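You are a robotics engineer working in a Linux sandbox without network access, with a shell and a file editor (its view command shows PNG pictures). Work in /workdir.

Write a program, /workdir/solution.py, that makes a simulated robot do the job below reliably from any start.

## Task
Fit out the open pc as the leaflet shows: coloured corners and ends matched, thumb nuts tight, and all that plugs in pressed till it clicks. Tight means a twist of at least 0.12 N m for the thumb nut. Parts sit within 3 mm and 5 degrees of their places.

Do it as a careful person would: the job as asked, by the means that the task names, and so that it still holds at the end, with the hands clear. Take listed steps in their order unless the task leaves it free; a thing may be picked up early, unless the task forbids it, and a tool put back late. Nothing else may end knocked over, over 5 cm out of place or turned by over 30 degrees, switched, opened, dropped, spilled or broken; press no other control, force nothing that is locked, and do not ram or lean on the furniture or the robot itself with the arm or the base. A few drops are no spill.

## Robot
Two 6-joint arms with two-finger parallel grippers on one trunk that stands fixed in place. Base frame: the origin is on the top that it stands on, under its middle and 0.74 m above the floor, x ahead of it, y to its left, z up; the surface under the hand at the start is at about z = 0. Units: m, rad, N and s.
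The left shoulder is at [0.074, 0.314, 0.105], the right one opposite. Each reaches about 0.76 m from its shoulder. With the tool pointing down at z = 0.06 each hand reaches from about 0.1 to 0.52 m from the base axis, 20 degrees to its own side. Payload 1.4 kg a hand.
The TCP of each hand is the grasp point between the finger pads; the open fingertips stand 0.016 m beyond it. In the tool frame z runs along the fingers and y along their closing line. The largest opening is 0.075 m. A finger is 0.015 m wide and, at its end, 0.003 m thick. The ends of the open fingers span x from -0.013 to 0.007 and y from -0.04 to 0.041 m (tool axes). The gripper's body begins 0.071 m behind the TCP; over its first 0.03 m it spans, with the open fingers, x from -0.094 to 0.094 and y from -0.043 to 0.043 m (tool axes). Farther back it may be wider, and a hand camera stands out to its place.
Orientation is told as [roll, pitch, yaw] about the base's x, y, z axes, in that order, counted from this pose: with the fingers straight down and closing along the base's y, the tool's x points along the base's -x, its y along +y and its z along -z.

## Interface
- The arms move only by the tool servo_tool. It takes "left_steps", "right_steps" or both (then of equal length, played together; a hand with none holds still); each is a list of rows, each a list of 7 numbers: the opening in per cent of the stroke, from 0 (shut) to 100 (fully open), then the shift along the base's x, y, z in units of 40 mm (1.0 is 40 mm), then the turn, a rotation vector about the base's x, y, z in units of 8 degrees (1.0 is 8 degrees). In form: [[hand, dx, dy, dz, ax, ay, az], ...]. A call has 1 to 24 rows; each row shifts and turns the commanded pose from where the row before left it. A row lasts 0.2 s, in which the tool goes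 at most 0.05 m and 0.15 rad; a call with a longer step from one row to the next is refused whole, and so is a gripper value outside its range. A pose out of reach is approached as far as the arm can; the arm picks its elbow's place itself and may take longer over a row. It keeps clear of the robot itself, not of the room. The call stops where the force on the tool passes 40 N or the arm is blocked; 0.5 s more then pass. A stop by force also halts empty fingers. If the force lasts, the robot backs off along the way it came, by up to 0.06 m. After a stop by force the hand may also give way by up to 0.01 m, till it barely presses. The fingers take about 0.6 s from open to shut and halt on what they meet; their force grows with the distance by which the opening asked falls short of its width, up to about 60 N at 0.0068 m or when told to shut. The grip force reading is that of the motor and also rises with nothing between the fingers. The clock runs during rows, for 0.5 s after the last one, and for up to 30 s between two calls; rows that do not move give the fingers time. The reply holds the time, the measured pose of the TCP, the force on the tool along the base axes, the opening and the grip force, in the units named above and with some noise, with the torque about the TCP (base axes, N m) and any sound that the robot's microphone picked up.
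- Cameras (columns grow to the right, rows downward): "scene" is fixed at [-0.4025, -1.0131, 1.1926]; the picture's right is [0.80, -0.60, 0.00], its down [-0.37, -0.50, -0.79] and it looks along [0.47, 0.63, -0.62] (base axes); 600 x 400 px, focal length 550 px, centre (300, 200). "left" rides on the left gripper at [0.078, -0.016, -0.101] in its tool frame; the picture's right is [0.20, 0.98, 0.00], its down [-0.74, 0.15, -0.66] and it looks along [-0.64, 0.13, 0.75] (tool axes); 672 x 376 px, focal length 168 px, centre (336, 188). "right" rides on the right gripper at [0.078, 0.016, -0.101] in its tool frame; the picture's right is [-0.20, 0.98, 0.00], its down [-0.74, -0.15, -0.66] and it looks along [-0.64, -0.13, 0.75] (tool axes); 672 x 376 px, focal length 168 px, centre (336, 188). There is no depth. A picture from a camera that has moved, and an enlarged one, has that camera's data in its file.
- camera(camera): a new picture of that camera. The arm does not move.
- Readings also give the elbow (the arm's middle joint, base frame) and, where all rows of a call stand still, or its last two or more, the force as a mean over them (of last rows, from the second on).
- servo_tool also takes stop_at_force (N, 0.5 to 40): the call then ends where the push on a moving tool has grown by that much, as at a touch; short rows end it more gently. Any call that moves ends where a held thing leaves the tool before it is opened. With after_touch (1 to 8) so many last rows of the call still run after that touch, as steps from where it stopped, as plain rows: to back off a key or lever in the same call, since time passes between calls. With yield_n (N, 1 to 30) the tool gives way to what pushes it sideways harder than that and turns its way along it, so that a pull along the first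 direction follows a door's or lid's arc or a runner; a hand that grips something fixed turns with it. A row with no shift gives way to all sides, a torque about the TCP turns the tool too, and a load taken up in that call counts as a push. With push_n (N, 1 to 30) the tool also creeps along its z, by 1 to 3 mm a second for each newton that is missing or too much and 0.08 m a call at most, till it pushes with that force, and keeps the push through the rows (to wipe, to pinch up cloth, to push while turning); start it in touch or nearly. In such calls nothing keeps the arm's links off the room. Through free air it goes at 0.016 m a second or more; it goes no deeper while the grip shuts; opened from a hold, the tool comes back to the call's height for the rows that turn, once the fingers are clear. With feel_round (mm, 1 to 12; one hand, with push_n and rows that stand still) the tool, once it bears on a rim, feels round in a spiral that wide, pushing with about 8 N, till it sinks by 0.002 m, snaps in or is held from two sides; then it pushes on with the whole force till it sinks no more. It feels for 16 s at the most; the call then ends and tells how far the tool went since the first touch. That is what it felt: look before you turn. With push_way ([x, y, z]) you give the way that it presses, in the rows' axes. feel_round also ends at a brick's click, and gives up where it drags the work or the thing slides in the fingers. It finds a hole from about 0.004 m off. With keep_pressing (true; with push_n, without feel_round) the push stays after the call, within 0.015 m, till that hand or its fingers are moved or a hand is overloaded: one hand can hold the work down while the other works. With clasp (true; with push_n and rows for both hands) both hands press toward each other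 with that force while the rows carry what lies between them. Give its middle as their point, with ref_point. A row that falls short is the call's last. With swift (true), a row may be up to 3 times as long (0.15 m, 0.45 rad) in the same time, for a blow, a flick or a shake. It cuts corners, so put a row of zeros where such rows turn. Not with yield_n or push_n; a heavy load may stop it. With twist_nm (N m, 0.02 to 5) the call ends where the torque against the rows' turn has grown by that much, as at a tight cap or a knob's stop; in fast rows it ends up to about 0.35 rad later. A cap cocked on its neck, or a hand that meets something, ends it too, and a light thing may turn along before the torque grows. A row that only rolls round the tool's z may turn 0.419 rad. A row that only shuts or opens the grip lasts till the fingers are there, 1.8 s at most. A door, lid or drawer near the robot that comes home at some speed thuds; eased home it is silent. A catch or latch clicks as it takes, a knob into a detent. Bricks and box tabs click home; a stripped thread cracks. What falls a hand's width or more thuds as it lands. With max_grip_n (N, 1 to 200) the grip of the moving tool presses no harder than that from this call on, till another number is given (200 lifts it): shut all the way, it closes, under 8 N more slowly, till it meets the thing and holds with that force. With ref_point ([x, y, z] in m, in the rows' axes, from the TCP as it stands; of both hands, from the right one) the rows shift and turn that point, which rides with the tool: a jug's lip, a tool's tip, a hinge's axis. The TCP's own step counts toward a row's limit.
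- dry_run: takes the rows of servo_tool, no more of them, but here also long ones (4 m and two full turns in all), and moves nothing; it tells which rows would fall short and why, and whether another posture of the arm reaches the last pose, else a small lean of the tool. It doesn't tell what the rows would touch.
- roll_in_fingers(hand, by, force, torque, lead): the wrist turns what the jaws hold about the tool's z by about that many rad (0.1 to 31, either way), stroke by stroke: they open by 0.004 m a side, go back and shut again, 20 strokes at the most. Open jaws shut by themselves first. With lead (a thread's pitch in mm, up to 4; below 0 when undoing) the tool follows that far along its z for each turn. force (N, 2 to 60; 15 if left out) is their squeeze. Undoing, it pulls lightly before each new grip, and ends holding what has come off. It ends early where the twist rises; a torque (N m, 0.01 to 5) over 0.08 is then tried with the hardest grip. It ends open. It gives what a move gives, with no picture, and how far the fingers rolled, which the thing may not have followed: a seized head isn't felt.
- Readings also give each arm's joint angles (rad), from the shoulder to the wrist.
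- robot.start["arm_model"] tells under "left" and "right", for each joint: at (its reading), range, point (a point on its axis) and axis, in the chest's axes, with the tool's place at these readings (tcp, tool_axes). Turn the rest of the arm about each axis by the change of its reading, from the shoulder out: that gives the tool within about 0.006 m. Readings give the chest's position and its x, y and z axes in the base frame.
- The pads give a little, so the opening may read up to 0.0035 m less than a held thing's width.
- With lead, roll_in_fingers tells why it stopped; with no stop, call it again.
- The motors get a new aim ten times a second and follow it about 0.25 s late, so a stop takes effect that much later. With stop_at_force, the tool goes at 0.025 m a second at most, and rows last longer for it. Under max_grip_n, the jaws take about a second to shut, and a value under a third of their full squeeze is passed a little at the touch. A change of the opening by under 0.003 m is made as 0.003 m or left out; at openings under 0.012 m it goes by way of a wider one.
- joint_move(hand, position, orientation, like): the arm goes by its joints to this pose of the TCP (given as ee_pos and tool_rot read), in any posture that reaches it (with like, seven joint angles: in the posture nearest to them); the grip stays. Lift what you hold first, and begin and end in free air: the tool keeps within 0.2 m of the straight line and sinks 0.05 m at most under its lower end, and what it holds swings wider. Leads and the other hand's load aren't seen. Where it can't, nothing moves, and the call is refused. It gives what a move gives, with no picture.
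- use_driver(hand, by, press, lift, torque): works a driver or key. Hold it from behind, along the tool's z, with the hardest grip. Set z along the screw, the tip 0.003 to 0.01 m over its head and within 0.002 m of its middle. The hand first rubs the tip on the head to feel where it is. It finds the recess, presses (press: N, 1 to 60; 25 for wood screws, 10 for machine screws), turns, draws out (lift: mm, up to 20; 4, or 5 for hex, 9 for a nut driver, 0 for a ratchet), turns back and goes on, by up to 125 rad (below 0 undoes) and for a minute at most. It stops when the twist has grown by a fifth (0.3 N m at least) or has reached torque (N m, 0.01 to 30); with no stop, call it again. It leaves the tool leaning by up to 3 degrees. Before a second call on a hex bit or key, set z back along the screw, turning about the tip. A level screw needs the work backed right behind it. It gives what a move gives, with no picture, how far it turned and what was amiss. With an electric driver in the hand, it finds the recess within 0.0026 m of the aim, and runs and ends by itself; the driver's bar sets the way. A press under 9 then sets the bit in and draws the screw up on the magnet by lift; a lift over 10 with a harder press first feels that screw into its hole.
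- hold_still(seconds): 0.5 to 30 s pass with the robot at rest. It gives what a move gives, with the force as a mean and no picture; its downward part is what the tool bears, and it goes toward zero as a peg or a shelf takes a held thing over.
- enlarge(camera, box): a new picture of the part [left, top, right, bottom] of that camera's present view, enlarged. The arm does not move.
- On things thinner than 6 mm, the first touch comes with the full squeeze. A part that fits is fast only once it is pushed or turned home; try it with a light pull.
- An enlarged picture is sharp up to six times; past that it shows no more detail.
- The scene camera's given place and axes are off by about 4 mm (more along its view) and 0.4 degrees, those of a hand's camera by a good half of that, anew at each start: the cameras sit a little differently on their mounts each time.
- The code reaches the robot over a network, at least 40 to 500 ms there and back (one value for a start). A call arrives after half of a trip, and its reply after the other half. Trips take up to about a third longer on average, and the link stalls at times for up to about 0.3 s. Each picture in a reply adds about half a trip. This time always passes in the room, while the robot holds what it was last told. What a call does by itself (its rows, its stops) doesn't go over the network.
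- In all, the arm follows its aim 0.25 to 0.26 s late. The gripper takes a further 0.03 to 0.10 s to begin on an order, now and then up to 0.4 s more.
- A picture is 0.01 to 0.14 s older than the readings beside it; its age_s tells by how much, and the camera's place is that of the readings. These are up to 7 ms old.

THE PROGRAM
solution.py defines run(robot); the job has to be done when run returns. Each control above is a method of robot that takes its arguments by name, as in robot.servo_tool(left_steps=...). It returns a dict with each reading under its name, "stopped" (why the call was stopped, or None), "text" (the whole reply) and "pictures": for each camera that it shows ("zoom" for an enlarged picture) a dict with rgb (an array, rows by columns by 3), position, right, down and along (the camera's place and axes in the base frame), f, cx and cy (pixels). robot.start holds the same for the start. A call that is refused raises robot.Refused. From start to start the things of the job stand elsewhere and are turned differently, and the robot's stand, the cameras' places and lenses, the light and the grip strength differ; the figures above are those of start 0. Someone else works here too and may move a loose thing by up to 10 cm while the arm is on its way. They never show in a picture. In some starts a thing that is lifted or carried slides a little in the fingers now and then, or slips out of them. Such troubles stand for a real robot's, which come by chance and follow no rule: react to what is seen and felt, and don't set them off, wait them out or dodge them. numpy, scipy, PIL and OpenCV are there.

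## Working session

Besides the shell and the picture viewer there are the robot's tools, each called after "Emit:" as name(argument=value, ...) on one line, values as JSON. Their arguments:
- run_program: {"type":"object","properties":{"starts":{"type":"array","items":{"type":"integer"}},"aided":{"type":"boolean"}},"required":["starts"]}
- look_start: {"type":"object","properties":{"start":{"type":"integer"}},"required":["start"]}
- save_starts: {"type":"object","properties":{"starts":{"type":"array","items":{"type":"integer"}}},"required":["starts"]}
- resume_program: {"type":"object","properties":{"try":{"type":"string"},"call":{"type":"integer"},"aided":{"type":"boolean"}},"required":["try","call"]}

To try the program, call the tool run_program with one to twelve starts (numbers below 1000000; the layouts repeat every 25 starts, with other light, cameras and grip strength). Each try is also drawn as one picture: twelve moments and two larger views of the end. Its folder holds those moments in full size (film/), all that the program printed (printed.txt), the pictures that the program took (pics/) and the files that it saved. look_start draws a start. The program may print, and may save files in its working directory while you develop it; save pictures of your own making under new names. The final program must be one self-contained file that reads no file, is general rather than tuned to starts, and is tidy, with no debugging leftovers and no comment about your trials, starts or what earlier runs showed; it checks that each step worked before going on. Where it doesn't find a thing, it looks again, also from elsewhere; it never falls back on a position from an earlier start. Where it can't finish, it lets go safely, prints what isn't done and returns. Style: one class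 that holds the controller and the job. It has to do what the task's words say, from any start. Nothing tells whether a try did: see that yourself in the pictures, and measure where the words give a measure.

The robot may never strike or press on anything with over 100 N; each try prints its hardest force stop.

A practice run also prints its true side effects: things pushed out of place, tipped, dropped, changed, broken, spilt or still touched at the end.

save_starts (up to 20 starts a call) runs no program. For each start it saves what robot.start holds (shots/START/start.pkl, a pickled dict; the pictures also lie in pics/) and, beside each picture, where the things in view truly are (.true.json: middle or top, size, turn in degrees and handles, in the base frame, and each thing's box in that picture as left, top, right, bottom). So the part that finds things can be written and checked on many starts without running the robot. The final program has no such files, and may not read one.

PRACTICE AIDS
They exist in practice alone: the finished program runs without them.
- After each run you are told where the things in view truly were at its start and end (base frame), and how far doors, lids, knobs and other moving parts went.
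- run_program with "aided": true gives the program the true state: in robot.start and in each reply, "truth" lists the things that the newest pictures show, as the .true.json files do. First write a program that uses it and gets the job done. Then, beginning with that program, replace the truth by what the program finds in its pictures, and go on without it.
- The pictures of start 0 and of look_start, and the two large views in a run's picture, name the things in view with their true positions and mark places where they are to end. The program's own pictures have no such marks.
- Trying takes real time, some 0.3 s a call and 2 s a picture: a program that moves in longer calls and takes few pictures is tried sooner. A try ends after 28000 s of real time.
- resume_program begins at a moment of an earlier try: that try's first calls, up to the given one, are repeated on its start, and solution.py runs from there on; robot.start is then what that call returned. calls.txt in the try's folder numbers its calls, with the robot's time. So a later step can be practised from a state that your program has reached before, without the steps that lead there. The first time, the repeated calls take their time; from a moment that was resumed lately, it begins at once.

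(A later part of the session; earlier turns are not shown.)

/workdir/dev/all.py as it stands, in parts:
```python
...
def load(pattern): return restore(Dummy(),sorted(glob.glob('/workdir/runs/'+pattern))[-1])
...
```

```bash
cd /workdir; cat src/k_*.py exp/dev.py exp/s2.py exp/r1.py; cat dev/all.py dev/sh.py
```

```text
    # ------------------------------------------------------------ moving finely

    def ease(self, arm, joints, rest=3, **options):
        """A short smooth move of the command to these joint angles."""
        start = unchain(arm.side, arm.aim)
        step = gap(arm.aim, chain(arm.side, joints).tool)
        count = 4 + int(max(length(step[:3]) / 0.06, length(step[3:]) / 0.02))
        shares = (1 - np.cos(np.arange(1, count + 1) * math.pi / count)) / 2
        reply = self.send(arm, chain(arm.side, start + shares[:, None] * (joints - start)).tool, rest, **options)
        if reply["short"] or (reply["stopped"] and not options):
            raise Trouble(f"the {arm.name} arm was held up: {reply['stopped'] or 'out of reach'}")
        return reply

    def step_to(self, arm, tool):
        """Moves toward this pose and learns by how much the joints trail; gives what is left to go."""
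        joints = self.solve(arm, tool)
        self.ease(arm, joints + arm.trim)
        arm.trim = np.clip(arm.trim + 0.8 * (joints - arm.joints - arm.play), -0.1, 0.1)
        here = self.tool(arm)
        trace('   step z %.1f left' % (here[2, 3] / MM), (tool - here)[:3, 3] / MM, 'rot', gap(here, tool)[:3] / DEG, 'F', arm.force, 'lead', (unchain(arm.side, arm.aim) - arm.joints) * 1e3, level=2)  #dbg
        return Record(shift=(tool - here)[:3, 3], turn=length(gap(here, tool)[:3]))

    def strain(self, arm, way):
        """The force with which the hand pushes this way, beyond what friction may take."""
        here = self.tool(arm)
        slope = (self.solve(arm, shifted(here, MM * way)) - self.solve(arm, here)) / MM
        return (STIFFNESS * (unchain(arm.side, arm.aim) - arm.joints)) @ slope - FRICTION @ np.abs(slope)

    def relax(self, arm):
        """Takes the push off the hand and leaves it where it is."""
        arm.trim = np.zeros(6)
        self.ease(arm, arm.joints, 2)

    def steer(self, arm, tool, within, weights=1):
        """Brings the tool to this pose in free air."""
        for _ in range(7):
            left = self.step_to(arm, tool)
            if length(left.shift * weights) < within and left.turn < 12 * within:
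                break

    def creep(self, arm, tool, stride):
        """Goes straight to this pose step by step; gives how far short of it something stopped the hand."""
        start = self.tool(arm)[:3, 3]
        way, distance = unit(tool[:3, 3] - start), length(tool[:3, 3] - start)
        left = distance
        for _ in range(int(distance / stride) + 10):
            before = left
            self.step_to(arm, shifted(tool, -way * max(left - stride, 0)))
            left = (tool[:3, 3] - self.tool(arm)[:3, 3]) @ way
            if left < 0.6 * MM or (before - left < 0.4 * stride and self.strain(arm, way) > 1):
                break
        return left

    def wiggle(self, arm, tool, radius, force):
        """Bears down on the held part while the hand circles about this pose."""
        phase = np.arange(1, 23) * 2 * math.pi / 5.5
        size = radius * np.minimum(np.arange(1, 23) / 14, np.arange(22, 0, -1) / 6).clip(0, 1)
        turns = spin(Z, 10 * size * np.sin(0.62 * phase))
        tools = pose(turns @ tool[:3, :3], tool[:3, 3] + size[:, None] * spin(Z, phase)[..., X])
        joints = self.solve(arm, tools) + deflection(arm.side, arm.joints, -force * UP)
        self.send(arm, chain(arm.side, joints).tool, 2)

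    def withdraw(self, arm, shift):
        """Moves the hand straight by this shift, as far as the arm reaches."""
        joints = self.solve(arm, shifted(self.tool(arm), np.linspace(0, 1, 9)[1:, None] * shift))
        joints = joints[np.minimum.accumulate(self.reach(arm, joints + arm.trim)) > 0.005]
        if len(joints):
            self.glide(arm, joints + arm.trim, pace=0.3)

    def go_near(self, arm, tool):
        """Brings the tool to this pose by a clear way and lets it settle there."""
        joints = self.solve(arm, tool)
        if np.abs(joints - arm.joints).max() > 0.12:
            self.travel(arm, joints)
            arm.trim = np.zeros(6)
        self.steer(arm, tool, 3 * MM)

    # ------------------------------------------------------------ looking closely

    def look_over(self, arm, shape, frame, spare):
        return self.look_at(arm, apply(frame, shape.bulk[0].points), spare)

    def inspect(self, arm, part):
        """Tells from close by where a resting part is; gives how far that is from where it was thought to be."""
        kind, before = part.kind, part.pose
        view, = self.prepare([self.look_over(arm, part.shape, part.pose, 0.02)], [part])
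        others = self.scene([part])
        merit = lambda seen: seen.found * math.sqrt(max(seen.look, 0))
        best = max((weigh([view], kind, bedded(kind, frame), others) for frame in [before] + mistakable(kind, before)),
                   key=merit)
        if merit(best) < 0.3:
            near = lambda points: length(points - apply(before, part.shape.middle)) < 0.04
            best = max(best, detect([view], kind, near, others, self.random) or best, key=merit)
        trace('inspect', kind.name, 'found %.2f look %.2f' % (best.found, best.look), gap(before, best.pose) * np.repeat([1 / DEG, 1 / MM], 3), 'at', best.pose[:3, 3] / MM)  #dbg
        shot(view, [(part.shape, best.pose)] + view.own, 'inspect')  #dbg
        if merit(best) < 0.12:
            part.pose = None
            raise Trouble(f"the {kind.name} is not where it was")
        part.pose = aligned(kind, best.pose, before)
        return length(apply(part.pose, part.shape.skin) - apply(before, part.shape.skin)).max()

    def check_load(self, arm):
        """Tells how the part sits in the fingers."""
        load = arm.load
        if arm.width < load.width - 4.5 * MM:
            arm.load = load.part.pose = None
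            raise Trouble(f"the {load.part.kind.name} slipped out of the fingers")
        shape = load.part.shape
        view = self.look_over(arm, shape, self.tool(arm) @ load.pose, 0.01)
        spread = about(pose(position=-PAD) @ load.pose, doubt([1, 4, 1], [2.5, 0.5, 2.5]))
        kept = fit([view], shape, view.tool @ load.pose, spread / 12, view.own)
        slid = home_in(view, shape, view.tool @ load.pose, spread, view.own, self.random, 0.3)
        seen = slid if slid.found > 1.12 * kept.found else kept
        trace('load', load.part.kind.name, 'found %.2f %.2f width %.1f' % (kept.found, slid.found, arm.width / MM), gap(pose(position=PAD), inverse(view.tool) @ seen.pose @ inverse(load.pose) @ pose(position=PAD)) * np.repeat([1 / DEG, 1 / MM], 3))  #dbg
        shot(view, [(shape, seen.pose)] + view.own, 'load')  #dbg
        if seen.found > 0.2:
            load.pose = aligned(load.part.kind, inverse(view.tool) @ seen.pose, load.pose)

    def sight_seat(self, arm, frame):
        """Where this pose in the PC lies as the hand's camera sees it from here."""
        part = arm.load.part
        base = next((t for t in self.things if t.kind and t.kind.name == part.kind.base), self.pc)
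        view = self.look_at(arm, apply(frame, [[x, y, 0] for x, y in 0.06 * np.array(SIGNS)]))
        others = view.own + self.scene([base]) + [(part.shape, view.tool @ arm.load.pose)]
        local = inverse(base.pose) @ frame
        spread = resting(base.pose, local[:3, 3], [0.4, 0.4, 0.8], [3, 3, 2])
        seen = home_in(view, base.shape, base.pose, spread, others, self.random, 0.3)
        trace('seat found %.2f' % seen.found, gap(frame, seen.pose @ local) * np.repeat([1 / DEG, 1 / MM], 3))  #dbg
        shot(view, [(base.shape, seen.pose)] + others, 'seat')  #dbg
        return seen.pose @ local

    # ------------------------------------------------------------ handling the parts

    def close_on(self, arm, part, grip):
        """Shuts the fingers and checks that the part is between them."""
        self.grip(arm, 0)
        self.grip(arm, 0)
        trace('closed width %.1f for %.1f' % (arm.width / MM, grip.width / MM))  #dbg
        if not -4.5 * MM < arm.width - grip.width < 2.5 * MM:
            self.grip(arm, grip.width + 2 * SLACK)
            raise Trouble(f"the fingers missed the {part.kind.name}")
        arm.load = Record(part=part, pose=inverse(grip.pose), width=grip.width)

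    def release(self, arm):
        load, arm.load = arm.load, None
        load.part.pose = self.tool(arm) @ load.pose
        self.grip(arm, load.width + 2 * SLACK)

    def take(self, arm, part, grip):
        """Picks a part up, unless a close look shows it to lie otherwise; tells whether it did."""
        self.chart()
        self.park(self.other(arm))
        self.grip(arm, grip.width + 2 * SLACK)
        across = (part.pose @ grip.pose)[:3, Y]
        way = unit(UP - across * across[Z])
        self.go_near(arm, shifted(part.pose @ grip.pose, HOVER * way))
        if self.inspect(arm, part) > 5 * MM:
            return False
        self.steer(arm, shifted(part.pose @ grip.pose, 0.75 * HOVER * way), 1.5 * MM)
        if self.creep(arm, part.pose @ grip.pose, 8 * MM) > 3 * MM:
            raise Trouble(f"the fingers met something over the {part.kind.name}")
        self.close_on(arm, part, grip)
        self.withdraw(arm, HOVER * UP)
        self.send(arm, np.zeros((0, 4, 4)), 2)
        self.check_load(arm)
        return True

    def set_down(self, arm, frame):
        """Stands the held part on the table."""
        self.go_near(arm, shifted(frame @ inverse(arm.load.pose), 0.5 * HOVER * UP))
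        self.check_load(arm)
        self.creep(arm, shifted(frame @ inverse(arm.load.pose), -3 * MM * UP), 5 * MM)
        self.relax(arm)
        self.release(arm)
        self.withdraw(arm, HOVER * UP)

    def hand_over(self, giver, joints, grip):
        """Passes the held part to the other hand."""
        taker, part = self.other(giver), giver.load.part
        self.chart()
        self.park(taker)
        self.grip(taker, grip.width + 2 * SLACK)
        self.go_near(giver, self.links(giver, joints).tool)
        self.check_load(giver)
        frame = self.tool(giver) @ giver.load.pose
        self.go_near(taker, frame @ grip.pose @ BACK)
        for back in (0.6, 0):
            view = self.look_over(taker, part.shape, frame, 0.02)
            seen = home_in(view, part.shape, frame, about(pose(position=-part.shape.middle), doubt(1, 3)), view.own, self.random, 0.3)
            trace('offer found %.2f' % seen.found, gap(frame, seen.pose) * np.repeat([1 / DEG, 1 / MM], 3))  #dbg
            shot(view, [(part.shape, seen.pose)] + view.own, 'offer')  #dbg
            frame = seen.pose if seen.found > 0.2 else frame
            if self.creep(taker, frame @ grip.pose @ pose(position=[0, 0, -back * HOVER]), 8 * MM) > 3 * MM:
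                raise Trouble(f"the {taker.name} hand could not get at the {part.kind.name}")
        self.close_on(taker, part, grip)
        self.release(giver)
        self.withdraw(giver, -HOVER * self.tool(giver)[:3, Z])
        self.park(giver)
        self.check_load(taker)

    def insert(self, arm, seat):
        """Brings the held part over its seat and presses it home."""
        part = arm.load.part
        kind = part.kind
        self.chart()
        self.park(self.other(arm))
        frames = self.seat_poses(kind, seat)
        frame = frames[self.rate_seats(arm, kind, frames, as_grips([(inverse(arm.load.pose), arm.load.width)])).argmin()]
        over = lambda height: shifted(seen, height * UP) @ inverse(arm.load.pose)
        seen = frame
        self.go_near(arm, over(kind.entry + 0.012))
        self.check_load(arm)
        seen = self.sight_seat(arm, frame)
        self.steer(arm, over(kind.entry + 0.008), 1.5 * MM)
        self.creep(arm, over(kind.entry + 0.004), 3 * MM)
        seen = self.sight_seat(arm, frame)
        seen = shifted(seen, BIAS)  #dbg
        self.steer(arm, over(kind.entry + 0.003), 0.5 * MM, [1, 1, 0.25])
        height = lambda: gap(seen, self.tool(arm) @ arm.load.pose)[5]
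        self.creep(arm, over(-3 * MM), 3 * MM)
        trace('touch', gap(seen, self.tool(arm) @ arm.load.pose) * np.repeat([1 / DEG, 1 / MM], 3))  #dbg
        for radius in (2, 3.5, 5):
            if height() < 0.5 * kind.entry or kind.name == 'thumb nut':
                break
            self.wiggle(arm, over(height()), radius * MM, 6)
            trace('wiggle', radius, gap(seen, self.tool(arm) @ arm.load.pose) * np.repeat([1 / DEG, 1 / MM], 3))  #dbg
        self.relax(arm)
        if kind.name == 'thumb nut': save(self, 'nut'); raise Trouble('stop')  #dbg
        start = self.tool(arm)
        for force in [10, 20, 25, 30, 35, 38, 41, 44, 47] if kind.name not in ('processor', 'large heat sink') else [6]:
            joints = self.solve(arm, start)
            reply = self.ease(arm, joints + deflection(arm.side, joints, -force * UP), 2, max_grip_n=200)
            trace('press', force, gap(seen, self.tool(arm) @ arm.load.pose) * np.repeat([1 / DEG, 1 / MM], 3), 'F', arm.force, heard(reply))  #dbg
            if "snap" in reply.get("heard", "") or arm.force[Z] > 35.5:
                break
        self.ease(arm, joints + deflection(arm.side, joints, -3 * UP), 2)
        self.relax(arm)
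        trace('eased', gap(seen, self.tool(arm) @ arm.load.pose) * np.repeat([1 / DEG, 1 / MM], 3))  #dbg
        self.release(arm)
        self.withdraw(arm, HOVER * UP)
        part.pose, part.seat = frame, seat
        self.send(arm, np.zeros((0, 4, 4)), 2)  #dbg
        shot(self.look_over(arm, part.shape, seen, 0.02), [(part.shape, seen)], 'done')  #dbg

    def install(self, kind, seat):
        """Fits a part of this kind into this seat."""
        for _ in range(8):
            held = [arm.load.part for arm in self.arms if arm.load]
            loose = held or [t for t in self.things if t.kind is kind and t.seat is None and t.pose is not None]
            part, plan = min(((part, self.plan(part, seat)) for part in loose), key=lambda pair: pair[1].cost)
            if plan.cost == np.inf:
                raise Trouble(f"no way was found to fit the {kind.name}")
            if held:
                plan.then()
            else:
                self.take(plan.hold.arm, part, plan.hold.grip)
            if part.seat is not None:
                return

# ---- development harness
import pickle as _pk, time as _tm, os as _os, sys as _sys, resource as _rs
np.set_printoptions(precision=1, suppress=True, linewidth=200)
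class Counter:
    def __init__(s, robot, n=0): s.r=robot; s.n=n; s.start=robot.start; s.Refused=robot.Refused; s.t=0; s.truth={}
    def __getattr__(s, k):
        f=getattr(s.r,k)
        def call(**a):
            s.n+=1; r=f(**a); s.t=r.get('time_s',s.t)
            if heard(r): print('[%d] HEARD'%s.n,heard(r))
            if r.get('stopped'): print('[%d] STOPPED'%s.n,r['stopped'])
            return r
        return call
def save(a, name):
    r=a.robot; a.robot=None; lv=a.levels; a.levels=None
    for k in a.kinds+[t.kind for t in a.things if t.kind]: k.shape.templates={}
    _pk.dump((a.__dict__, r.n), open(f'state_{r.n}_{name}.pkl','wb')); a.robot=r; a.levels=lv
def restore(robot, path):
    d,n=_pk.load(open(path,'rb')); a=Assembler.__new__(Assembler); a.__dict__=d; a.robot=Counter(robot,n); a.chart(); return a
def plot(a, name='map.png'):
    im=relief(a.scene(),a.ground)[...,0]/1e4; im=cv2.applyColorMap(np.uint8(np.clip(np.sqrt(im/.1),0,1)*255),cv2.COLORMAP_TURBO)
    y=int((a.pc.pose[1,3]-MAP_LOW[1])/CELL); cv2.imwrite(name,im[90:460,max(0,y-290):y+290][::-1,::-1])
def keep_views(a):
    rs=a.read_stock
    def f(views):
        del a.read_stock; a.views=views; save(a,'views'); del a.views; return rs(views)
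    a.read_stock=f
LEVEL=1; BIAS=np.zeros(3); SHOTS=[0]; CUR=[None]
def trace(*a,level=1):
    if level<=LEVEL: print('[%d]'%(CUR[0].robot.n if CUR[0] and hasattr(CUR[0].robot,'n') else 0),*a)
def heard(r): return {k:v for k,v in r.items() if 'sound' in k or 'hear' in k} or ''
def shot(view,scene,name):
    im=(255*(view.rgb/255.)**0.7).astype(np.uint8)
    for p in outline(view,[(s,inverse(view.pose)@f) for s,f in scene],1500,4).pixels: im[int(p[1]),int(p[0])]=(255,0,255)
    n=CUR[0].robot.n
    im=np.ascontiguousarray(im[::-1,::-1,::-1]); cv2.putText(im,'%d %s'%(n,name),(4,16),0,0.6,(0,255,255),1); cv2.imwrite('v%04d_%s.jpg'%(n,name),im)
def restore(robot, path):
    d,n=_pk.load(open(path,'rb')); a=Assembler.__new__(Assembler); a.__dict__=d; a.robot=Counter(robot,n); CUR[0]=a
    a.kinds=part_kinds(); new={k.name:k for k in a.kinds+holder_kinds()}; a.pc.shape=pc_shape()
    for t in a.things:
        if t.kind: t.kind=new[t.kind.name]; t.shape=t.kind.shape
    for arm in a.arms:
        if not hasattr(arm,'trim'): arm.trim=np.zeros(6)
    a.chart(); return a
def attempt(a,k,seat):
    try: a.install(k,seat)
    except Trouble as e: print('TROUBLE',e); save(a,'trouble'); raise
    save(a,'after_'+k.name.split()[0])

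def run(robot):
    a=Assembler(Counter(robot)); keep_views(a)
    a.wake(); views=[v for arm in a.arms for v in a.sweep(arm,(0.6,-0.1,-0.8))]
    a.find_pc(views); a.calibrate(); views=a.take_stock(views); plot(a); save(a,'stock')
    print('pc',a.pc.pose[:2,3]*1e3,'cpu',round(_tm.process_time()),'MB',_rs.getrusage(0).ru_maxrss>>10,' '.join('%s %.2f'%(t.kind.name[:4],t.seen.merit if t.seen else 0) for t in a.things if t.kind))

def run(robot):
    a=restore(robot,sorted(__import__('glob').glob('/workdir/runs/023_start11/state_*case.pkl'))[0])
    for i,j in ((10,0),(7,0),(8,0),(9,0),(9,1)):
        k=a.kinds[i]; attempt(a,k,k.seats[j])
import glob,sys,pickle,json,os,time
exec(compile(''.join(open(f).read() for f in sorted(glob.glob('/workdir/src/*.py')))+open('/workdir/exp/dev.py').read(),'/tmp/all.py','exec'))
open('/tmp/all.py','w').write(''.join(open(f).read() for f in sorted(glob.glob('/workdir/src/*.py')))+open('/workdir/exp/dev.py').read())
class Dummy: start=None; Refused=Exception
def load(pattern): return restore(Dummy(),sorted(glob.glob('/workdir/runs/'+pattern))[-1])
def draw(view,scene,most=3000,im=None,gamma=0.7,spacing=3,col=(255,0,255)):
    im=(255*(view.rgb/255.)**gamma).astype(np.uint8) if im is None else im
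    for p in outline(view,[(s,inverse(view.pose)@f) for s,f in scene],most,spacing).pixels: im[int(p[1]),int(p[0])]=col
    return im
def grid(ims,cols=3,name='/tmp/b.png',sc=1):
    ims=list(ims)
    while len(ims)%cols: ims.append(0*ims[0])
    im=np.vstack([np.hstack(ims[i:i+cols]) for i in range(0,len(ims),cols)])
    cv2.imwrite(name,(im if sc==1 else cv2.resize(im,None,fx=sc,fy=sc,interpolation=cv2.INTER_AREA))[...,::-1])
def truth(start):
    T=[]
    for f in glob.glob(f'/workdir/shots/{start%25}/pics/*.true.json'):
        T+=[t for t in json.load(open(f))['things'] if not any(u['name']==t['name'] and u['centre']==t['centre'] for u in T)]
    return T
def check(a,start):
    T=truth(start); out=[]; P=[t for t in a.things if t.kind and t.pose is not None]
    A=[];B=[]
    for t in P:
        c=[u['centre'] for u in T if u['name'].endswith(t.kind.name)]; m=apply(t.pose,t.shape.middle)
        if c and length(np.array(c)-m).min()<.05: A.append(m); B.append(c[length(np.array(c)-m).argmin()])
    A=np.array(A);B=np.array(B); s=least_squares(lambda x:(apply(pose(spin(Z,x[0]),[x[1],x[2],0]),A)-B).ravel(),[0,0,0],loss='soft_l1',f_scale=.003).x; W=pose(spin(Z,s[0]),[s[1],s[2],0])
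    for t in a.things:
        if not t.kind: out.append('leaf%s'%np.round((inverse(a.pc.pose)@t.pose)[:2,3]*1e3)); continue
        if t.pose is None: out.append(t.kind.name[:4]+' NONE'); continue
        c=[u['centre'] for u in T if u['name'].endswith(t.kind.name)]; m=apply(W@t.pose,t.shape.middle); e=length(np.array(c)-m).min()*1e3 if c else 999
        if 'holder' in t.kind.name: out.append('%s %d'%(t.kind.name[:4],math.atan2(t.pose[1,0],t.pose[0,0])/DEG)); continue
        if e>7 or t.seen.merit<.15: out.append('%s %.2f %s'%(t.kind.name[:4],t.seen.merit,'%.0f'%e if e<30 else np.round(m*1e3)))
    print(start,' | '.join(out))
import sys,glob,cv2,numpy as np
run=sorted(glob.glob('/workdir/runs/'+sys.argv[1]))[-1]; fs=sorted(glob.glob(run+'/v*.jpg'))
if len(sys.argv)>2:
    sel=[]
    for a in sys.argv[2:]:
        if '-' in a: lo,hi=map(int,a.split('-')); sel+=[f for f in fs if lo<=int(f.split('/v')[-1][:4])<=hi]
        elif a.isdigit(): sel+=[f for f in fs if int(f.split('/v')[-1][:4])==int(a)]
        else: sel+=[f for f in fs if a in f.split('/')[-1]]
    fs=sel
ims=[cv2.imread(f) for f in fs[:12]]; c=1 if len(ims)==1 else 2 if len(ims)<=6 else 3
while len(ims)%c: ims.append(0*ims[0])
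im=np.vstack([np.hstack(ims[i:i+c]) for i in range(0,len(ims),c)])
if c==3: im=cv2.resize(im,None,fx=.75,fy=.75,interpolation=cv2.INTER_AREA)
cv2.imwrite('/tmp/b.png',im); print(len(fs))
```

```bash
cd /workdir; ls runs; ls runs/027_start11 | head -50; ls shots/11/pics; python3 - <<'E'
import json,glob
T=[]
for f in glob.glob('/workdir/shots/11/pics/*.true.json'):
    d=json.load(open(f)); print(f,d.keys())
    T+=[t for t in d['things'] if not any(u['name']==t['name'] and u['centre']==t['centre'] for u in T)]
for t in T: print({k:v for k,v in t.items() if k!='box'})
E
```

```text
002_start1
003_start0
004_start0
005_start0
006_start0
007_start0
008_start0
009_start0
009_start2
009_start5
010_start13
010_start6
010_start8
011_start8
012_start14
013_start0
013_start1
013_start12
013_start18
013_start3
013_start8
014_start0
015_start0
015_start1
016_start0
017_start0
017_start1
018_start11
019_start0
019_start1
019_start11
019_start3
020_start1
020_start11
020_start12
020_start17
020_start2
020_start7
021_start11
022_start11
023_start11
024_start11
025_start11
026_start11
027_start11
calls.txt
film
film.png
pics
printed.txt
solution.py
state_471_after_power.pkl
state_554_after_network.pkl
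state_650_after_graphics.pkl
state_761_after_disk.pkl
state_862_after_disk.pkl
v0414_inspect.jpg
v0426_load.jpg
v0432_load.jpg
v0433_seat.jpg
v0439_seat.jpg
v0471_done.jpg
v0475_inspect.jpg
v0486_load.jpg
v0490_load.jpg
v0494_offer.jpg
v0498_offer.jpg
v0508_load.jpg
v0513_load.jpg
v0516_offer.jpg
v0519_offer.jpg
v0529_load.jpg
v0533_load.jpg
v0534_seat.jpg
v0538_seat.jpg
v0554_done.jpg
v0558_inspect.jpg
v0568_load.jpg
v0576_load.jpg
v0579_offer.jpg
v0585_offer.jpg
v0594_load.jpg
v0601_load.jpg
v0604_offer.jpg
v0608_offer.jpg
v0620_load.jpg
v0624_load.jpg
v0625_seat.jpg
v0628_seat.jpg
v0650_done.jpg
v0655_inspect.jpg
v0667_load.jpg
v0674_load.jpg
v0677_offer.jpg
v0683_offer.jpg
000_left.json
000_left.png
000_left.true.json
000_right.json
000_right.png
000_right.true.json
000_scene.json
000_scene.png
000_scene.true.json
/workdir/shots/11/pics/000_scene.true.json dict_keys(['time_s', 'things'])
/workdir/shots/11/pics/000_right.true.json dict_keys(['time_s', 'things'])
/workdir/shots/11/pics/000_left.true.json dict_keys(['time_s', 'things'])
{'name': 'processor', 'centre': [0.261, 0.146, 0.023], 'size': [0.038, 0.038, 0.005], 'yaw': -90.0, 'tilt': 0, 'foot_top_z': [0.02, 0.025]}
{'name': 'large heat sink', 'centre': [0.401, 0.146, 0.018], 'size': [0.09, 0.09, 0.035], 'yaw': -91.0, 'tilt': 0, 'foot_top_z': [0.0, 0.035]}
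{'name': 'power supply', 'centre': [0.519, 0.106, 0.028], 'size': [0.05, 0.085, 0.055], 'yaw': 111.0, 'tilt': 0, 'foot_top_z': [0.0, 0.055]}
{'name': 'thumb nut', 'centre': [0.055, 0.167, 0.008], 'size': [0.017, 0.017, 0.038], 'yaw': 91.0, 'tilt': 83, 'foot_top_z': [-0.006, 0.021]}
{'name': 'thumb nut', 'centre': [0.176, 0.298, 0.008], 'size': [0.017, 0.017, 0.038], 'yaw': -180.0, 'tilt': 83, 'foot_top_z': [-0.006, 0.021]}
{'name': 'thumb nut', 'centre': [0.661, 0.1, 0.008], 'size': [0.017, 0.017, 0.038], 'yaw': -8.0, 'tilt': 83, 'foot_top_z': [-0.003, 0.018]}
{'name': 'red cooler fan', 'centre': [0.393, 0.006, 0.008], 'size': [0.056, 0.056, 0.015], 'yaw': -73.0, 'tilt': 0, 'foot_top_z': [0.0, 0.015]}
{'name': 'small heat sink', 'centre': [0.502, -0.016, 0.01], 'size': [0.03, 0.03, 0.02], 'yaw': 179.0, 'tilt': 0, 'foot_top_z': [0.0, 0.02]}
{'name': 'memory module', 'centre': [0.236, 0.616, 0.029], 'size': [0.132, 0.007, 0.036], 'yaw': -91.0, 'tilt': 0, 'foot_top_z': [0.011, 0.047]}
{'name': 'memory module', 'centre': [0.28, 0.616, 0.029], 'size': [0.132, 0.007, 0.036], 'yaw': -91.0, 'tilt': 0, 'foot_top_z': [0.011, 0.047]}
{'name': 'graphics card', 'centre': [0.17, 0.617, 0.008], 'size': [0.133, 0.018, 0.065], 'yaw': -112.0, 'tilt': 90, 'foot_top_z': [-0.001, 0.018]}
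{'name': 'network card', 'centre': [0.164, 0.48, 0.006], 'size': [0.076, 0.018, 0.057], 'yaw': 7.0, 'tilt': 90, 'foot_top_z': [-0.006, 0.018]}
{'name': 'disk drive', 'centre': [0.424, 0.615, 0.046], 'size': [0.1, 0.01, 0.075], 'yaw': -91.0, 'tilt': 0, 'foot_top_z': [0.009, 0.083]}
{'name': 'disk drive', 'centre': [0.47, 0.614, 0.046], 'size': [0.1, 0.01, 0.075], 'yaw': -91.0, 'tilt': 0, 'foot_top_z': [0.009, 0.083]}
{'name': 'number pad', 'centre': [0.366, -0.29, 0.008], 'size': [0.094, 0.13, 0.016], 'yaw': -90.0, 'tilt': 0, 'foot_top_z': [0.0, 0.016]}
{'name': 'open pc', 'centre': [0.368, 0.37, 0.02], 'size': [0.286, 0.22, 0.04], 'yaw': -90.0, 'tilt': 0, 'foot_top_z': [0.0, 0.04]}
```

View /workdir/start0/pics/000_scene.png

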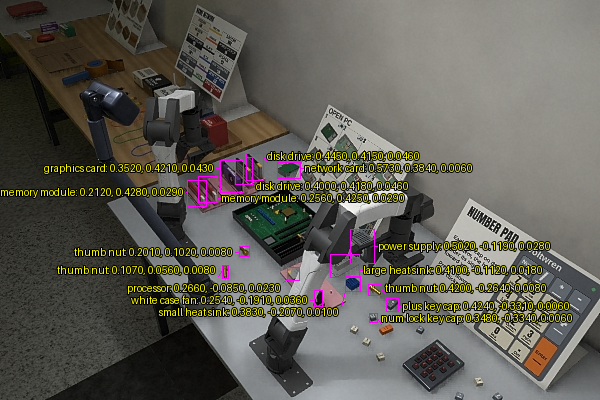

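```bash
cd /workdir; ls exp dev; sed -n '/^def run(robot)/,$p' runs/026_start11/solution.py; cat runs/026_start11/printed.txt | head -70; head -c 1500 runs/026_start11/calls.txt | tail -c 700
```

```text
dev:
all.py
ba.py
base.py
det.py
ff.py
fr.py
fr2.py
kin1.py
kin2.py
kin3.py
kin4.py
kin5.py
kin6.py
lib.py
mont.py
paint.py
pc_cams.pkl
pc_cams2.pkl
pf.py
pf2.py
pf3.py
sh.py
sv.py
t.py
views.py

exp:
dev.py
e1.py
e2.py
e3.py
e4.py
e5.py
e6.py
e7.py
e8.py
e9.py
r1.py
s1.py
s2.py
def run(robot):
    global BIAS, LEVEL
    a=restore(robot,'/workdir/runs/025_start11/state_%d_stroke.pkl'%CALL)
    k=a.kinds[2]; arm=a.arms[0]; S=a.seat_poses(k,k.seats[2])[0]
    T=lambda yaw,h: pose(spin(Z,yaw)@DOWNWARD,S[:3,3]+(h+0.032-0.0045+TIP)*UP)
    h=0
    for i,g in enumerate([15,15,15,15,25,25,40,60,60,15]):
        ys=np.arange(90,-91,-10)*DEG
        a.steer(arm,T(ys[0],h),1.5*MM)
        a.grip(arm,0,max_grip_n=g); w=arm.width; out=[]; o2=[]
        for seg in range(6):
            J=a.solve(arm,np.array([T(y,h) for y in ys[seg*3+1:seg*3+4]])); J=J+np.array([deflection(1,j,-3*UP) for j in J])
            rep=a.glide(arm,J,rest=2)
            here=a.tool(arm); slope=(a.solve(arm,turned(here,[0,0,0],-0.01))-a.solve(arm,here))/0.01
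            out.append((STIFFNESS*(unchain(1,arm.aim)-arm.joints))@slope); o2.append(arm.torque[2])
        print('stroke',g,'w %.1f'%(w*1e3),'twist',np.array(out)*1e3,'tq',np.array(o2)*1e3,'grip',rep['left_finger_force'])
        a.relax(arm); a.grip(arm,0.033)
        a.glide(arm,a.solve(arm,np.array([T(y,h) for y in ys[::-1]])))
CALL=375
stroke 15 w 15.8 twist [ 259.6   67.4   17.6  -75.  -216.   -81.8] tq [30. 20. 30. 30. 40. 50.] grip 14.8
stroke 15 w 15.8 twist [176.6  66.7 119.6 -31.8 102.9  87.6] tq [60. 40. 60. 50. 40. 50.] grip 14.9
stroke 15 w 16.0 twist [147.8 110.4  76.1 216.1  64.6  59.2] tq [ 80. 100. 120. 110.  90. 140.] grip 15.7
stroke 15 w 16.0 twist [105.1 160.1 161.3 198.  -27.2 104.5] tq [130. 100. 120.  70. 160. 180.] grip 15.7
stroke 25 w 15.8 twist [136.3 174.8 211.1 197.2 -52.7 124.4] tq [150. 180. 160. 150. 120. 150.] grip 22.1
stroke 25 w 15.8 twist [161.7 104.1 206.6 375.8 329.8 191.3] tq [180. 110. 120. 190. 130. 150.] grip 23.2
stroke 40 w 15.5 twist [133.3 185.3 287.2 142.5 204.2 213.8] tq [170. 140. 200. 140. 170. 160.] grip 36.5
stroke 60 w 15.3 twist [107.2 302.8 368.8 607.8 383.6 235.4] tq [180. 230. 210. 190. 260. 180.] grip 57.8
stroke 60 w 15.3 twist [123.8 245.  326.2 495.3 274.9 413.7] tq [220. 270. 210. 250. 170. 230.] grip 58.1
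stroke 15 w 16.0 twist [ -2.2  67.5 352.  510.8 296.4 378.2] tq [120.  60. 130. 100. 100. 130.] grip 15.3
52.8 s servo_tool
44 52.9 s enlarge
45 53.3 s enlarge
46 56.6 s servo_tool
47 56.7 s enlarge
48 62.6 s servo_tool
49 63.8 s servo_tool
50 63.9 s enlarge
51 67.4 s servo_tool
52 67.5 s enlarge
53 67.9 s enlarge
54 73.6 s servo_tool
55 78.3 s servo_tool
56 78.4 s enlarge
57 78.9 s enlarge
58 82.5 s servo_tool
59 82.6 s enlarge
60 86.1 s servo_tool
61 86.2 s enlarge
62 89.4 s servo_tool
63 89.5 s enlarge
64 89.9 s enlarge
65 94.0 s servo_tool
66 94.1 s enlarge
67 98.3 s servo_tool
68 98.4 s enlarge
69 101.7 s servo_tool
70 101.8 s enlarge
71 102.0 s enlarge
72 105.0 s servo_tool
73 105.1 s enlarge
74 108.4 s servo_tool
75 108.5 s enlarge
76 111.1 s servo_tool
77 111.2 s enlarge
78 111.5 s enlar
```

```bash
cd /workdir; cat runs/027_start11/printed.txt | cut -c1-170 | sed -n '/plan disk/,$p'; cat runs/020_start11/printed.txt
```

```text
[650] plan disk drive holds [7, 0] ends [0.2 inf] cost 9.6 left hand_over
[650] plan disk drive holds [8, 0] ends [0.2 inf] cost 9.9 left hand_over
[655] inspect disk drive found 0.48 look 0.35 [ 0.4  0.4 -0.1 -1.2 -1.6  0.8] at [422.8 621.8   9. ]
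[664] closed width 8.8 for 9.4
[667] load disk drive found 0.54 0.58 width 8.8 [-0.1 -0.7 -0.1 -0.6 -0.1 -0.3]
[667] plan disk drive holds [1, 0] ends [0.2 inf] cost 9.0 left hand_over
[674] load disk drive found 0.67 0.68 width 8.8 [ 0.1 -1.2  0.6 -1.1  0.   0.1]
[677] offer found 0.71 [ 0.  -1.5 -1.1 -7.6 -3.6  4.1]
[683] offer found 0.75 [ 0.   0.3  0.   0.9  0.5 -0.2]
[688] closed width 8.8 for 9.4
[692] load disk drive found 0.29 0.63 width 8.8 [-1.1 -5.  -0.9  0.3 -1.4 -3.5]
[692] plan disk drive holds [0, 1] ends [0.2 inf] cost 4.5 right hand_over
[697] load disk drive found 0.55 0.61 width 8.8 [ 0.1  0.2 -0.1  0.9 -0.  -0.4]
[700] offer found 0.41 [ 0.9  0.2  0.3 -5.8  4.6 -5.5]
[704] offer found 0.33 [ 0.6 -0.2  0.4 -2.2  2.4 -2.1]
[710] closed width 9.0 for 9.4
[714] load disk drive found 0.19 0.22 width 8.8 [ 0.7  0.3  0.2  1.3  0.5 -1.4]
[714] plan disk drive holds [1, 0] ends [0.2 inf] cost 0.2 left insert
[723] load disk drive found 0.23 0.31 width 8.8 [ 0.9 -3.4 -1.7  0.8 -0.7  1.6]
[724] seat found 0.38 [-0.2  0.  -0.   0.8 -0.6  0. ]
[733] seat found 0.42 [-0.4 -0.  -0.1  0.2 -0.5  3.1]
[742] touch [-0.1  0.4 -0.  -9.1  0.1 24.9]
[743] wiggle 2 [ 0.7  1.3  0.4 -9.6  1.1 26.6]
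[744] wiggle 3.5 [ 0.8  1.9  0.5 -9.8  0.9 27.3]
[745] wiggle 5 [  0.5   1.8   0.6 -10.   -0.4  27. ]
[747] press 10 [  1.1   1.8   0.8 -10.3   0.   26.9] F [-2.2  0.3  9.1] 
[748] press 20 [  1.3   3.6   1.  -15.9   0.2  17. ] F [-3.9  0.5 11.5] 
[749] press 25 [  1.2   3.6   1.6 -15.8  -0.6  15.9] F [-4.   0.3 13.9] 
[750] press 30 [  1.2   5.6   1.6 -21.3  -0.8   2.9] F [-4.8 -0.9 12. ] 
[751] press 35 [  1.2   5.8   1.6 -21.3  -0.8   2.5] F [-1.8 -0.1 15.9] 
[752] press 38 [  1.2   5.9   1.6 -21.3  -0.8   2.3] F [-2.   0.1 18.8] 
[753] press 41 [  1.2   5.9   1.6 -21.2  -0.8   2.1] F [-4. -1. 22.] 
[754] press 44 [  1.2   5.8   1.5 -21.   -0.8   2. ] F [-0.7  0.1 24.7] 
[755] press 47 [  1.2   5.8   1.5 -20.9  -0.8   1.7] F [-2.7  0.4 27.5] 
[757] eased [  1.1   3.4   0.9 -13.2  -1.4  17.9]
[761] plan disk drive holds [8, 0] ends [0.5 inf] cost 10.2 left hand_over
[767] inspect disk drive found 0.66 look 0.38 [ 0.2  1.1  0.2 -0.3 -0.6  1.1] at [468.4 620.9  10.5]
[776] closed width 8.8 for 9.4
[779] load disk drive found 0.50 0.59 width 8.8 [-0.1 -1.8  0.9 -3.5 -0.3  2.5]
[779] plan disk drive holds [1, 0] ends [0.5 inf] cost 9.2 left hand_over
[786] load disk drive found 0.51 0.52 width 8.8 [0.2 0.  0.1 0.  0.  0. ]
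[789] offer found 0.62 [ 0.5  0.1  1.4 -2.2 -0.7  2.1]
[793] offer found 0.64 [0.3 0.6 0.  2.9 0.2 0.4]
[800] closed width 8.8 for 9.4
[804] load disk drive found 0.67 0.67 width 8.8 [-0.1 -1.   0.1  0.8 -0.1  0.4]
[804] plan disk drive holds [0, 1] ends [0.5 inf] cost 4.7 right hand_over
[810] load disk drive found 0.73 0.74 width 8.8 [-0.  -0.1  0.   0.   0.   0.1]
[813] offer found 0.78 [ 0.  -0.9 -0.   1.4 -0.3 -3.1]
[817] offer found 0.76 [ 0.2 -1.4 -0.2  2.1  0.3 -1. ]
[823] closed width 8.8 for 9.4
[828] load disk drive found 0.53 0.55 width 8.8 [-0.2  0.2 -0.1 -0.4 -0.2 -0.4]
[828] plan disk drive holds [1, 0] ends [0.5 inf] cost 0.5 left insert
[831] load disk drive found 0.55 0.60 width 8.8 [-0.1  0.2  0.2  0.1 -0.1 -0.3]
[832] seat found 0.29 [-0.4  0.  -0.1 -0.2  0.8 -2.1]
[835] seat found 0.31 [ 1.1 -0.6  0.2  2.9 -1.1  5.1]
[847] touch [ 0.1 -0.5 -0.2  1.1  0.3 10.8]
[849] press 10 [ 0.4 -0.6 -0.2  1.   0.6 10.6] F [ 0.3  0.  10.6] 
[850] press 20 [ 0.7 -0.2 -0.3 -0.8  1.7  8.1] F [-4.   0.3 16.3] 
[851] press 25 [ 1.   1.6 -0.3 -8.1  2.3  1.9] F [-2.9  0.1 17.2] 
[852] press 30 [ 1.   1.6 -0.4 -8.3  1.9  1.7] F [-1.2  0.2 23.3] 
[853] press 35 [ 1.1  2.2 -0.4 -9.   2.1 -0.5] F [-2.1  0.4 26.6] 
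[854] press 38 [  1.2   2.5  -0.4 -10.6   2.5  -1.9] F [-2.4 -1.  28.8] 
[855] press 41 [  1.2   2.6  -0.4 -11.3   2.7  -2.4] F [-2.2  0.5 31.5] 
[856] press 44 [  1.2   2.6  -0.4 -11.2   2.7  -2.6] F [-0.6 -1.5 35.7] 
[858] eased [ 1.1  1.1 -0.3 -5.2  0.9  3.7]
pc [367.9 375. ] cpu 35 MB 292 red  0.46 memo 0.47 memo 0.43 smal 0.39 netw 0.51 larg 0.33 powe 0.39 case 0.35 grap 0.35 proc 0.14 thum 0.40 thum 0.35 thum 0.34 thum 0.32 disk 0.33 disk 0.33 slot 0.38 pegg 0.45
```

```bash
cd /workdir; python3 dev/sh.py 027_start11 714-770 828-870
```

```text
11
```

View /tmp/b.png

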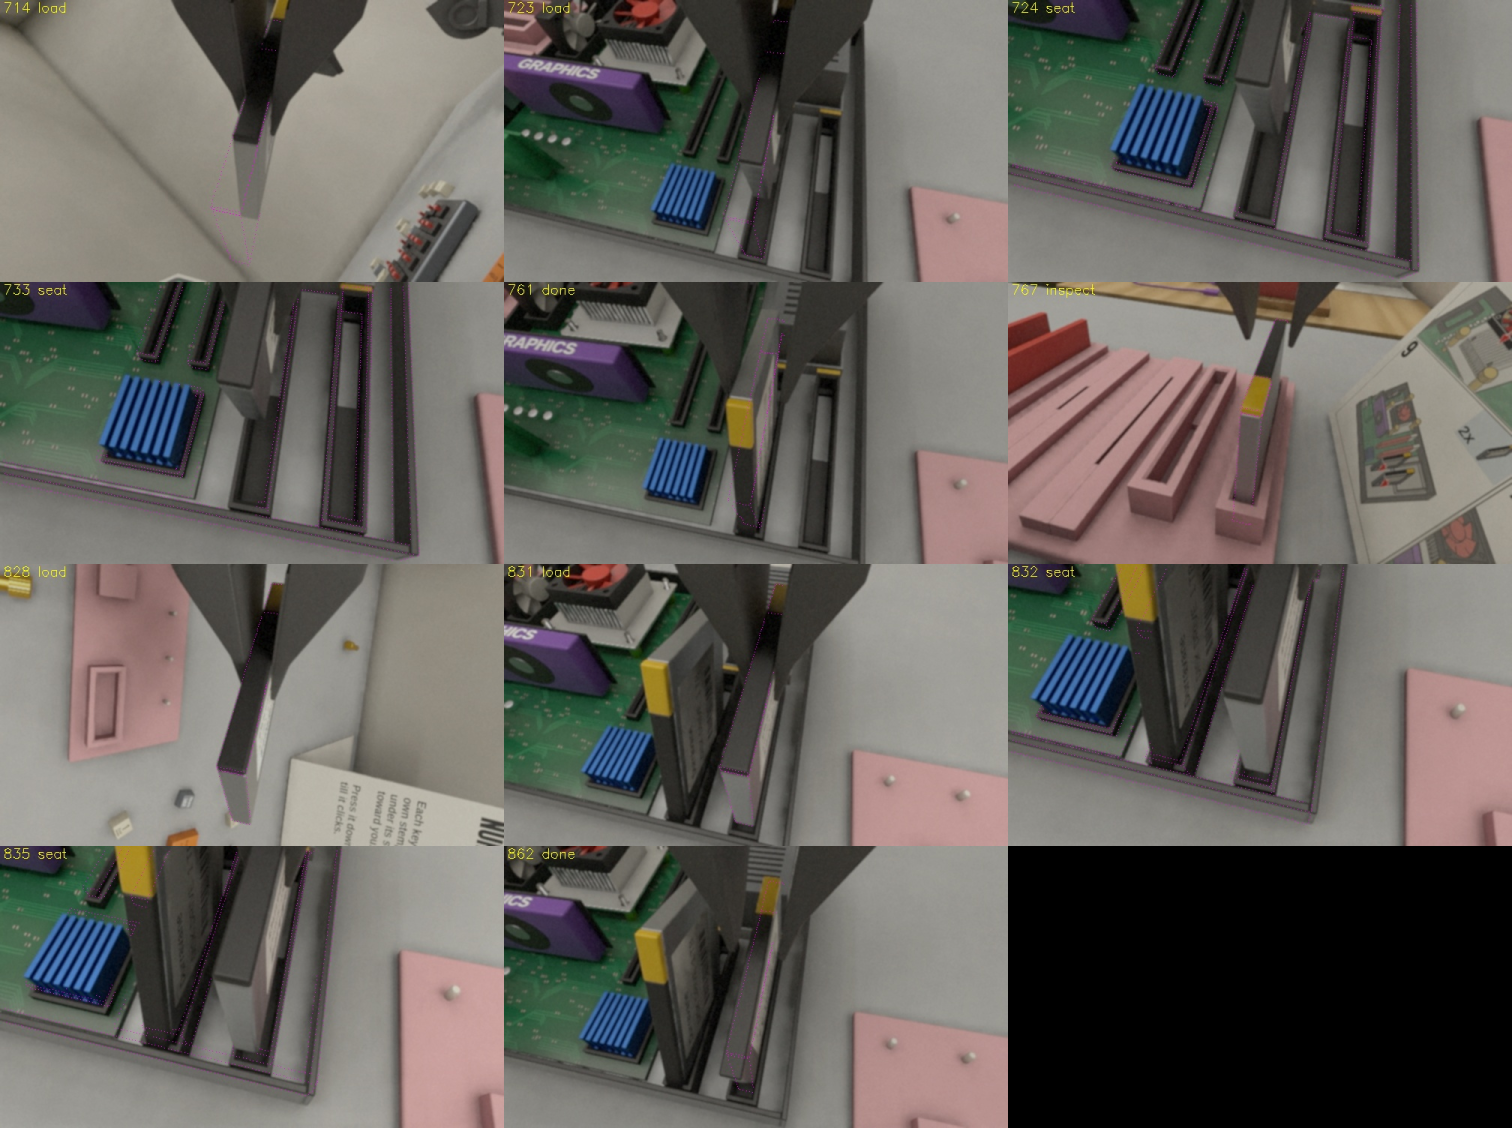

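```bash
cd /workdir; ls runs/027_start11/film runs/027_start11/pics | tail -32; ls runs/007_start0/pics | head -40; python3 - <<'E'
import cv2,numpy as np,glob
a=cv2.imread('/workdir/runs/027_start11/v0733_seat.jpg'); b=cv2.imread('/workdir/runs/027_start11/v0862_done.jpg')
cv2.imwrite('/tmp/b.png',np.vstack([cv2.resize(a[:,200:672],None,fx=2,fy=2,interpolation=cv2.INTER_CUBIC),cv2.resize(b[:,100:572],None,fx=2,fy=2,interpolation=cv2.INTER_CUBIC)]))
E
```

```text
798_zoom.json
798_zoom.png
827_zoom.json
827_zoom.png
834_zoom.json
834_zoom.png
846_zoom.json
846_zoom.png
853_zoom.json
853_zoom.png
856_zoom.json
856_zoom.png
860_zoom.json
860_zoom.png
871_zoom.json
871_zoom.png
878_zoom.json
878_zoom.png
881_zoom.json
881_zoom.png
885_zoom.json
885_zoom.png
896_zoom.json
896_zoom.png
899_zoom.json
899_zoom.png
900_zoom.json
900_zoom.png
903_zoom.json
903_zoom.png
931_zoom.json
931_zoom.png
000_left.json
000_left.png
000_right.json
000_right.png
000_scene.json
000_scene.png
005_left.json
005_left.png
006_zoom.json
006_zoom.png
007_zoom.json
007_zoom.png
008_zoom.json
008_zoom.png
009_zoom.json
009_zoom.png
010_zoom.json
010_zoom.png
011_zoom.json
011_zoom.png
012_zoom.json
012_zoom.png
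013_zoom.json
013_zoom.png
014_zoom.json
014_zoom.png
017_left.json
017_left.png
018_zoom.json
018_zoom.png
019_zoom.json
019_zoom.png
020_zoom.json
020_zoom.png
021_zoom.json
021_zoom.png
022_zoom.json
022_zoom.png
023_zoom.json
023_zoom.png
```

View /tmp/b.png

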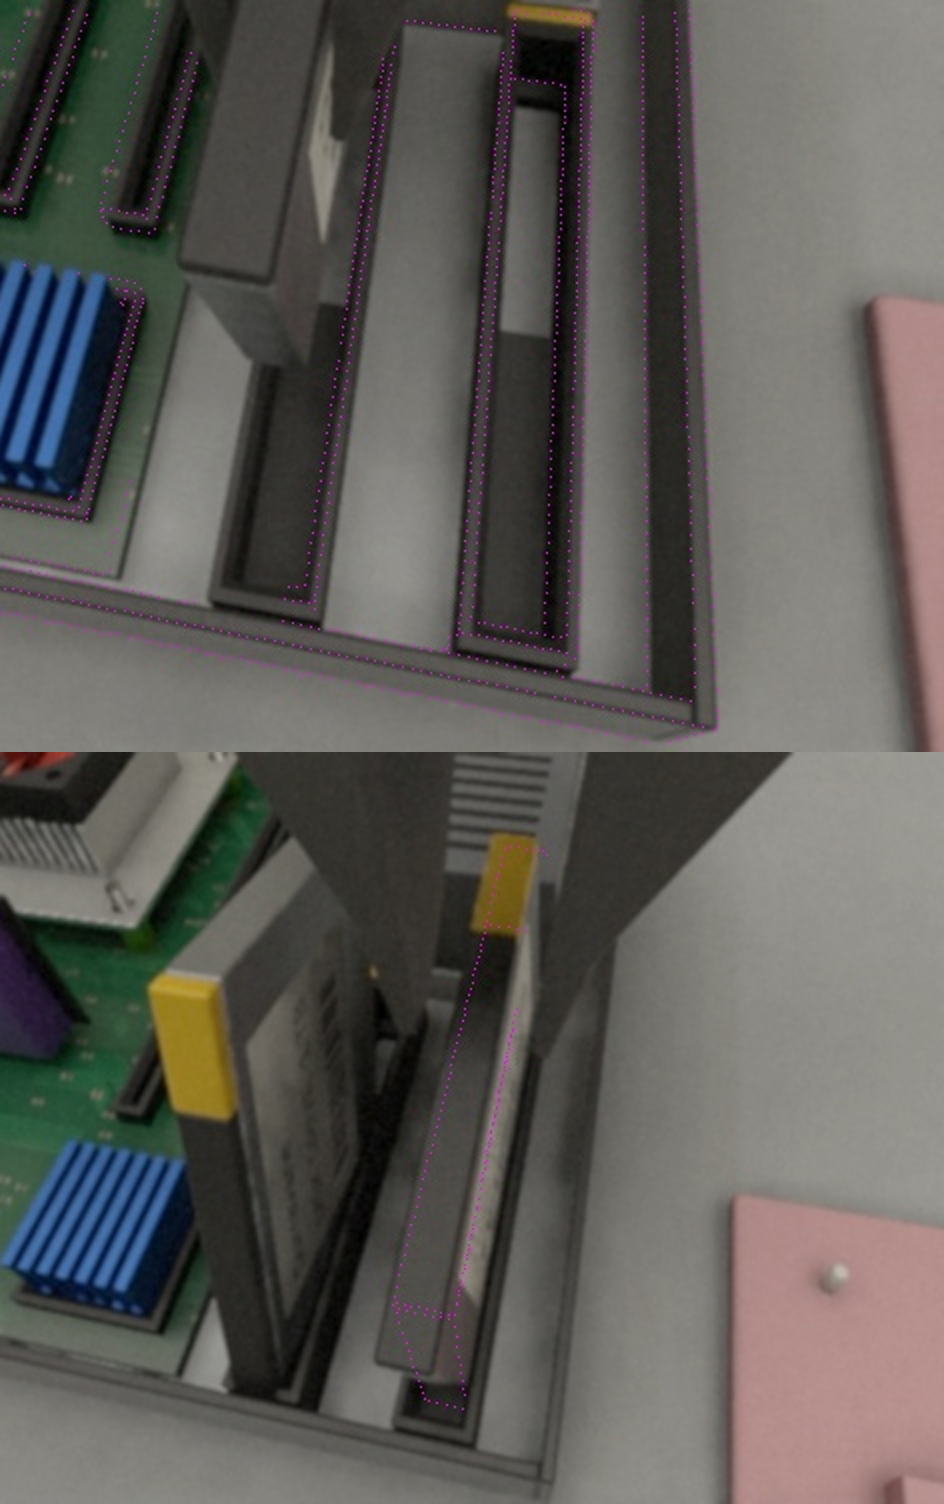

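```bash
cd /workdir; python3 dev/sh.py 027_start11 677 683 700 704 789 813
```

```text
6
```

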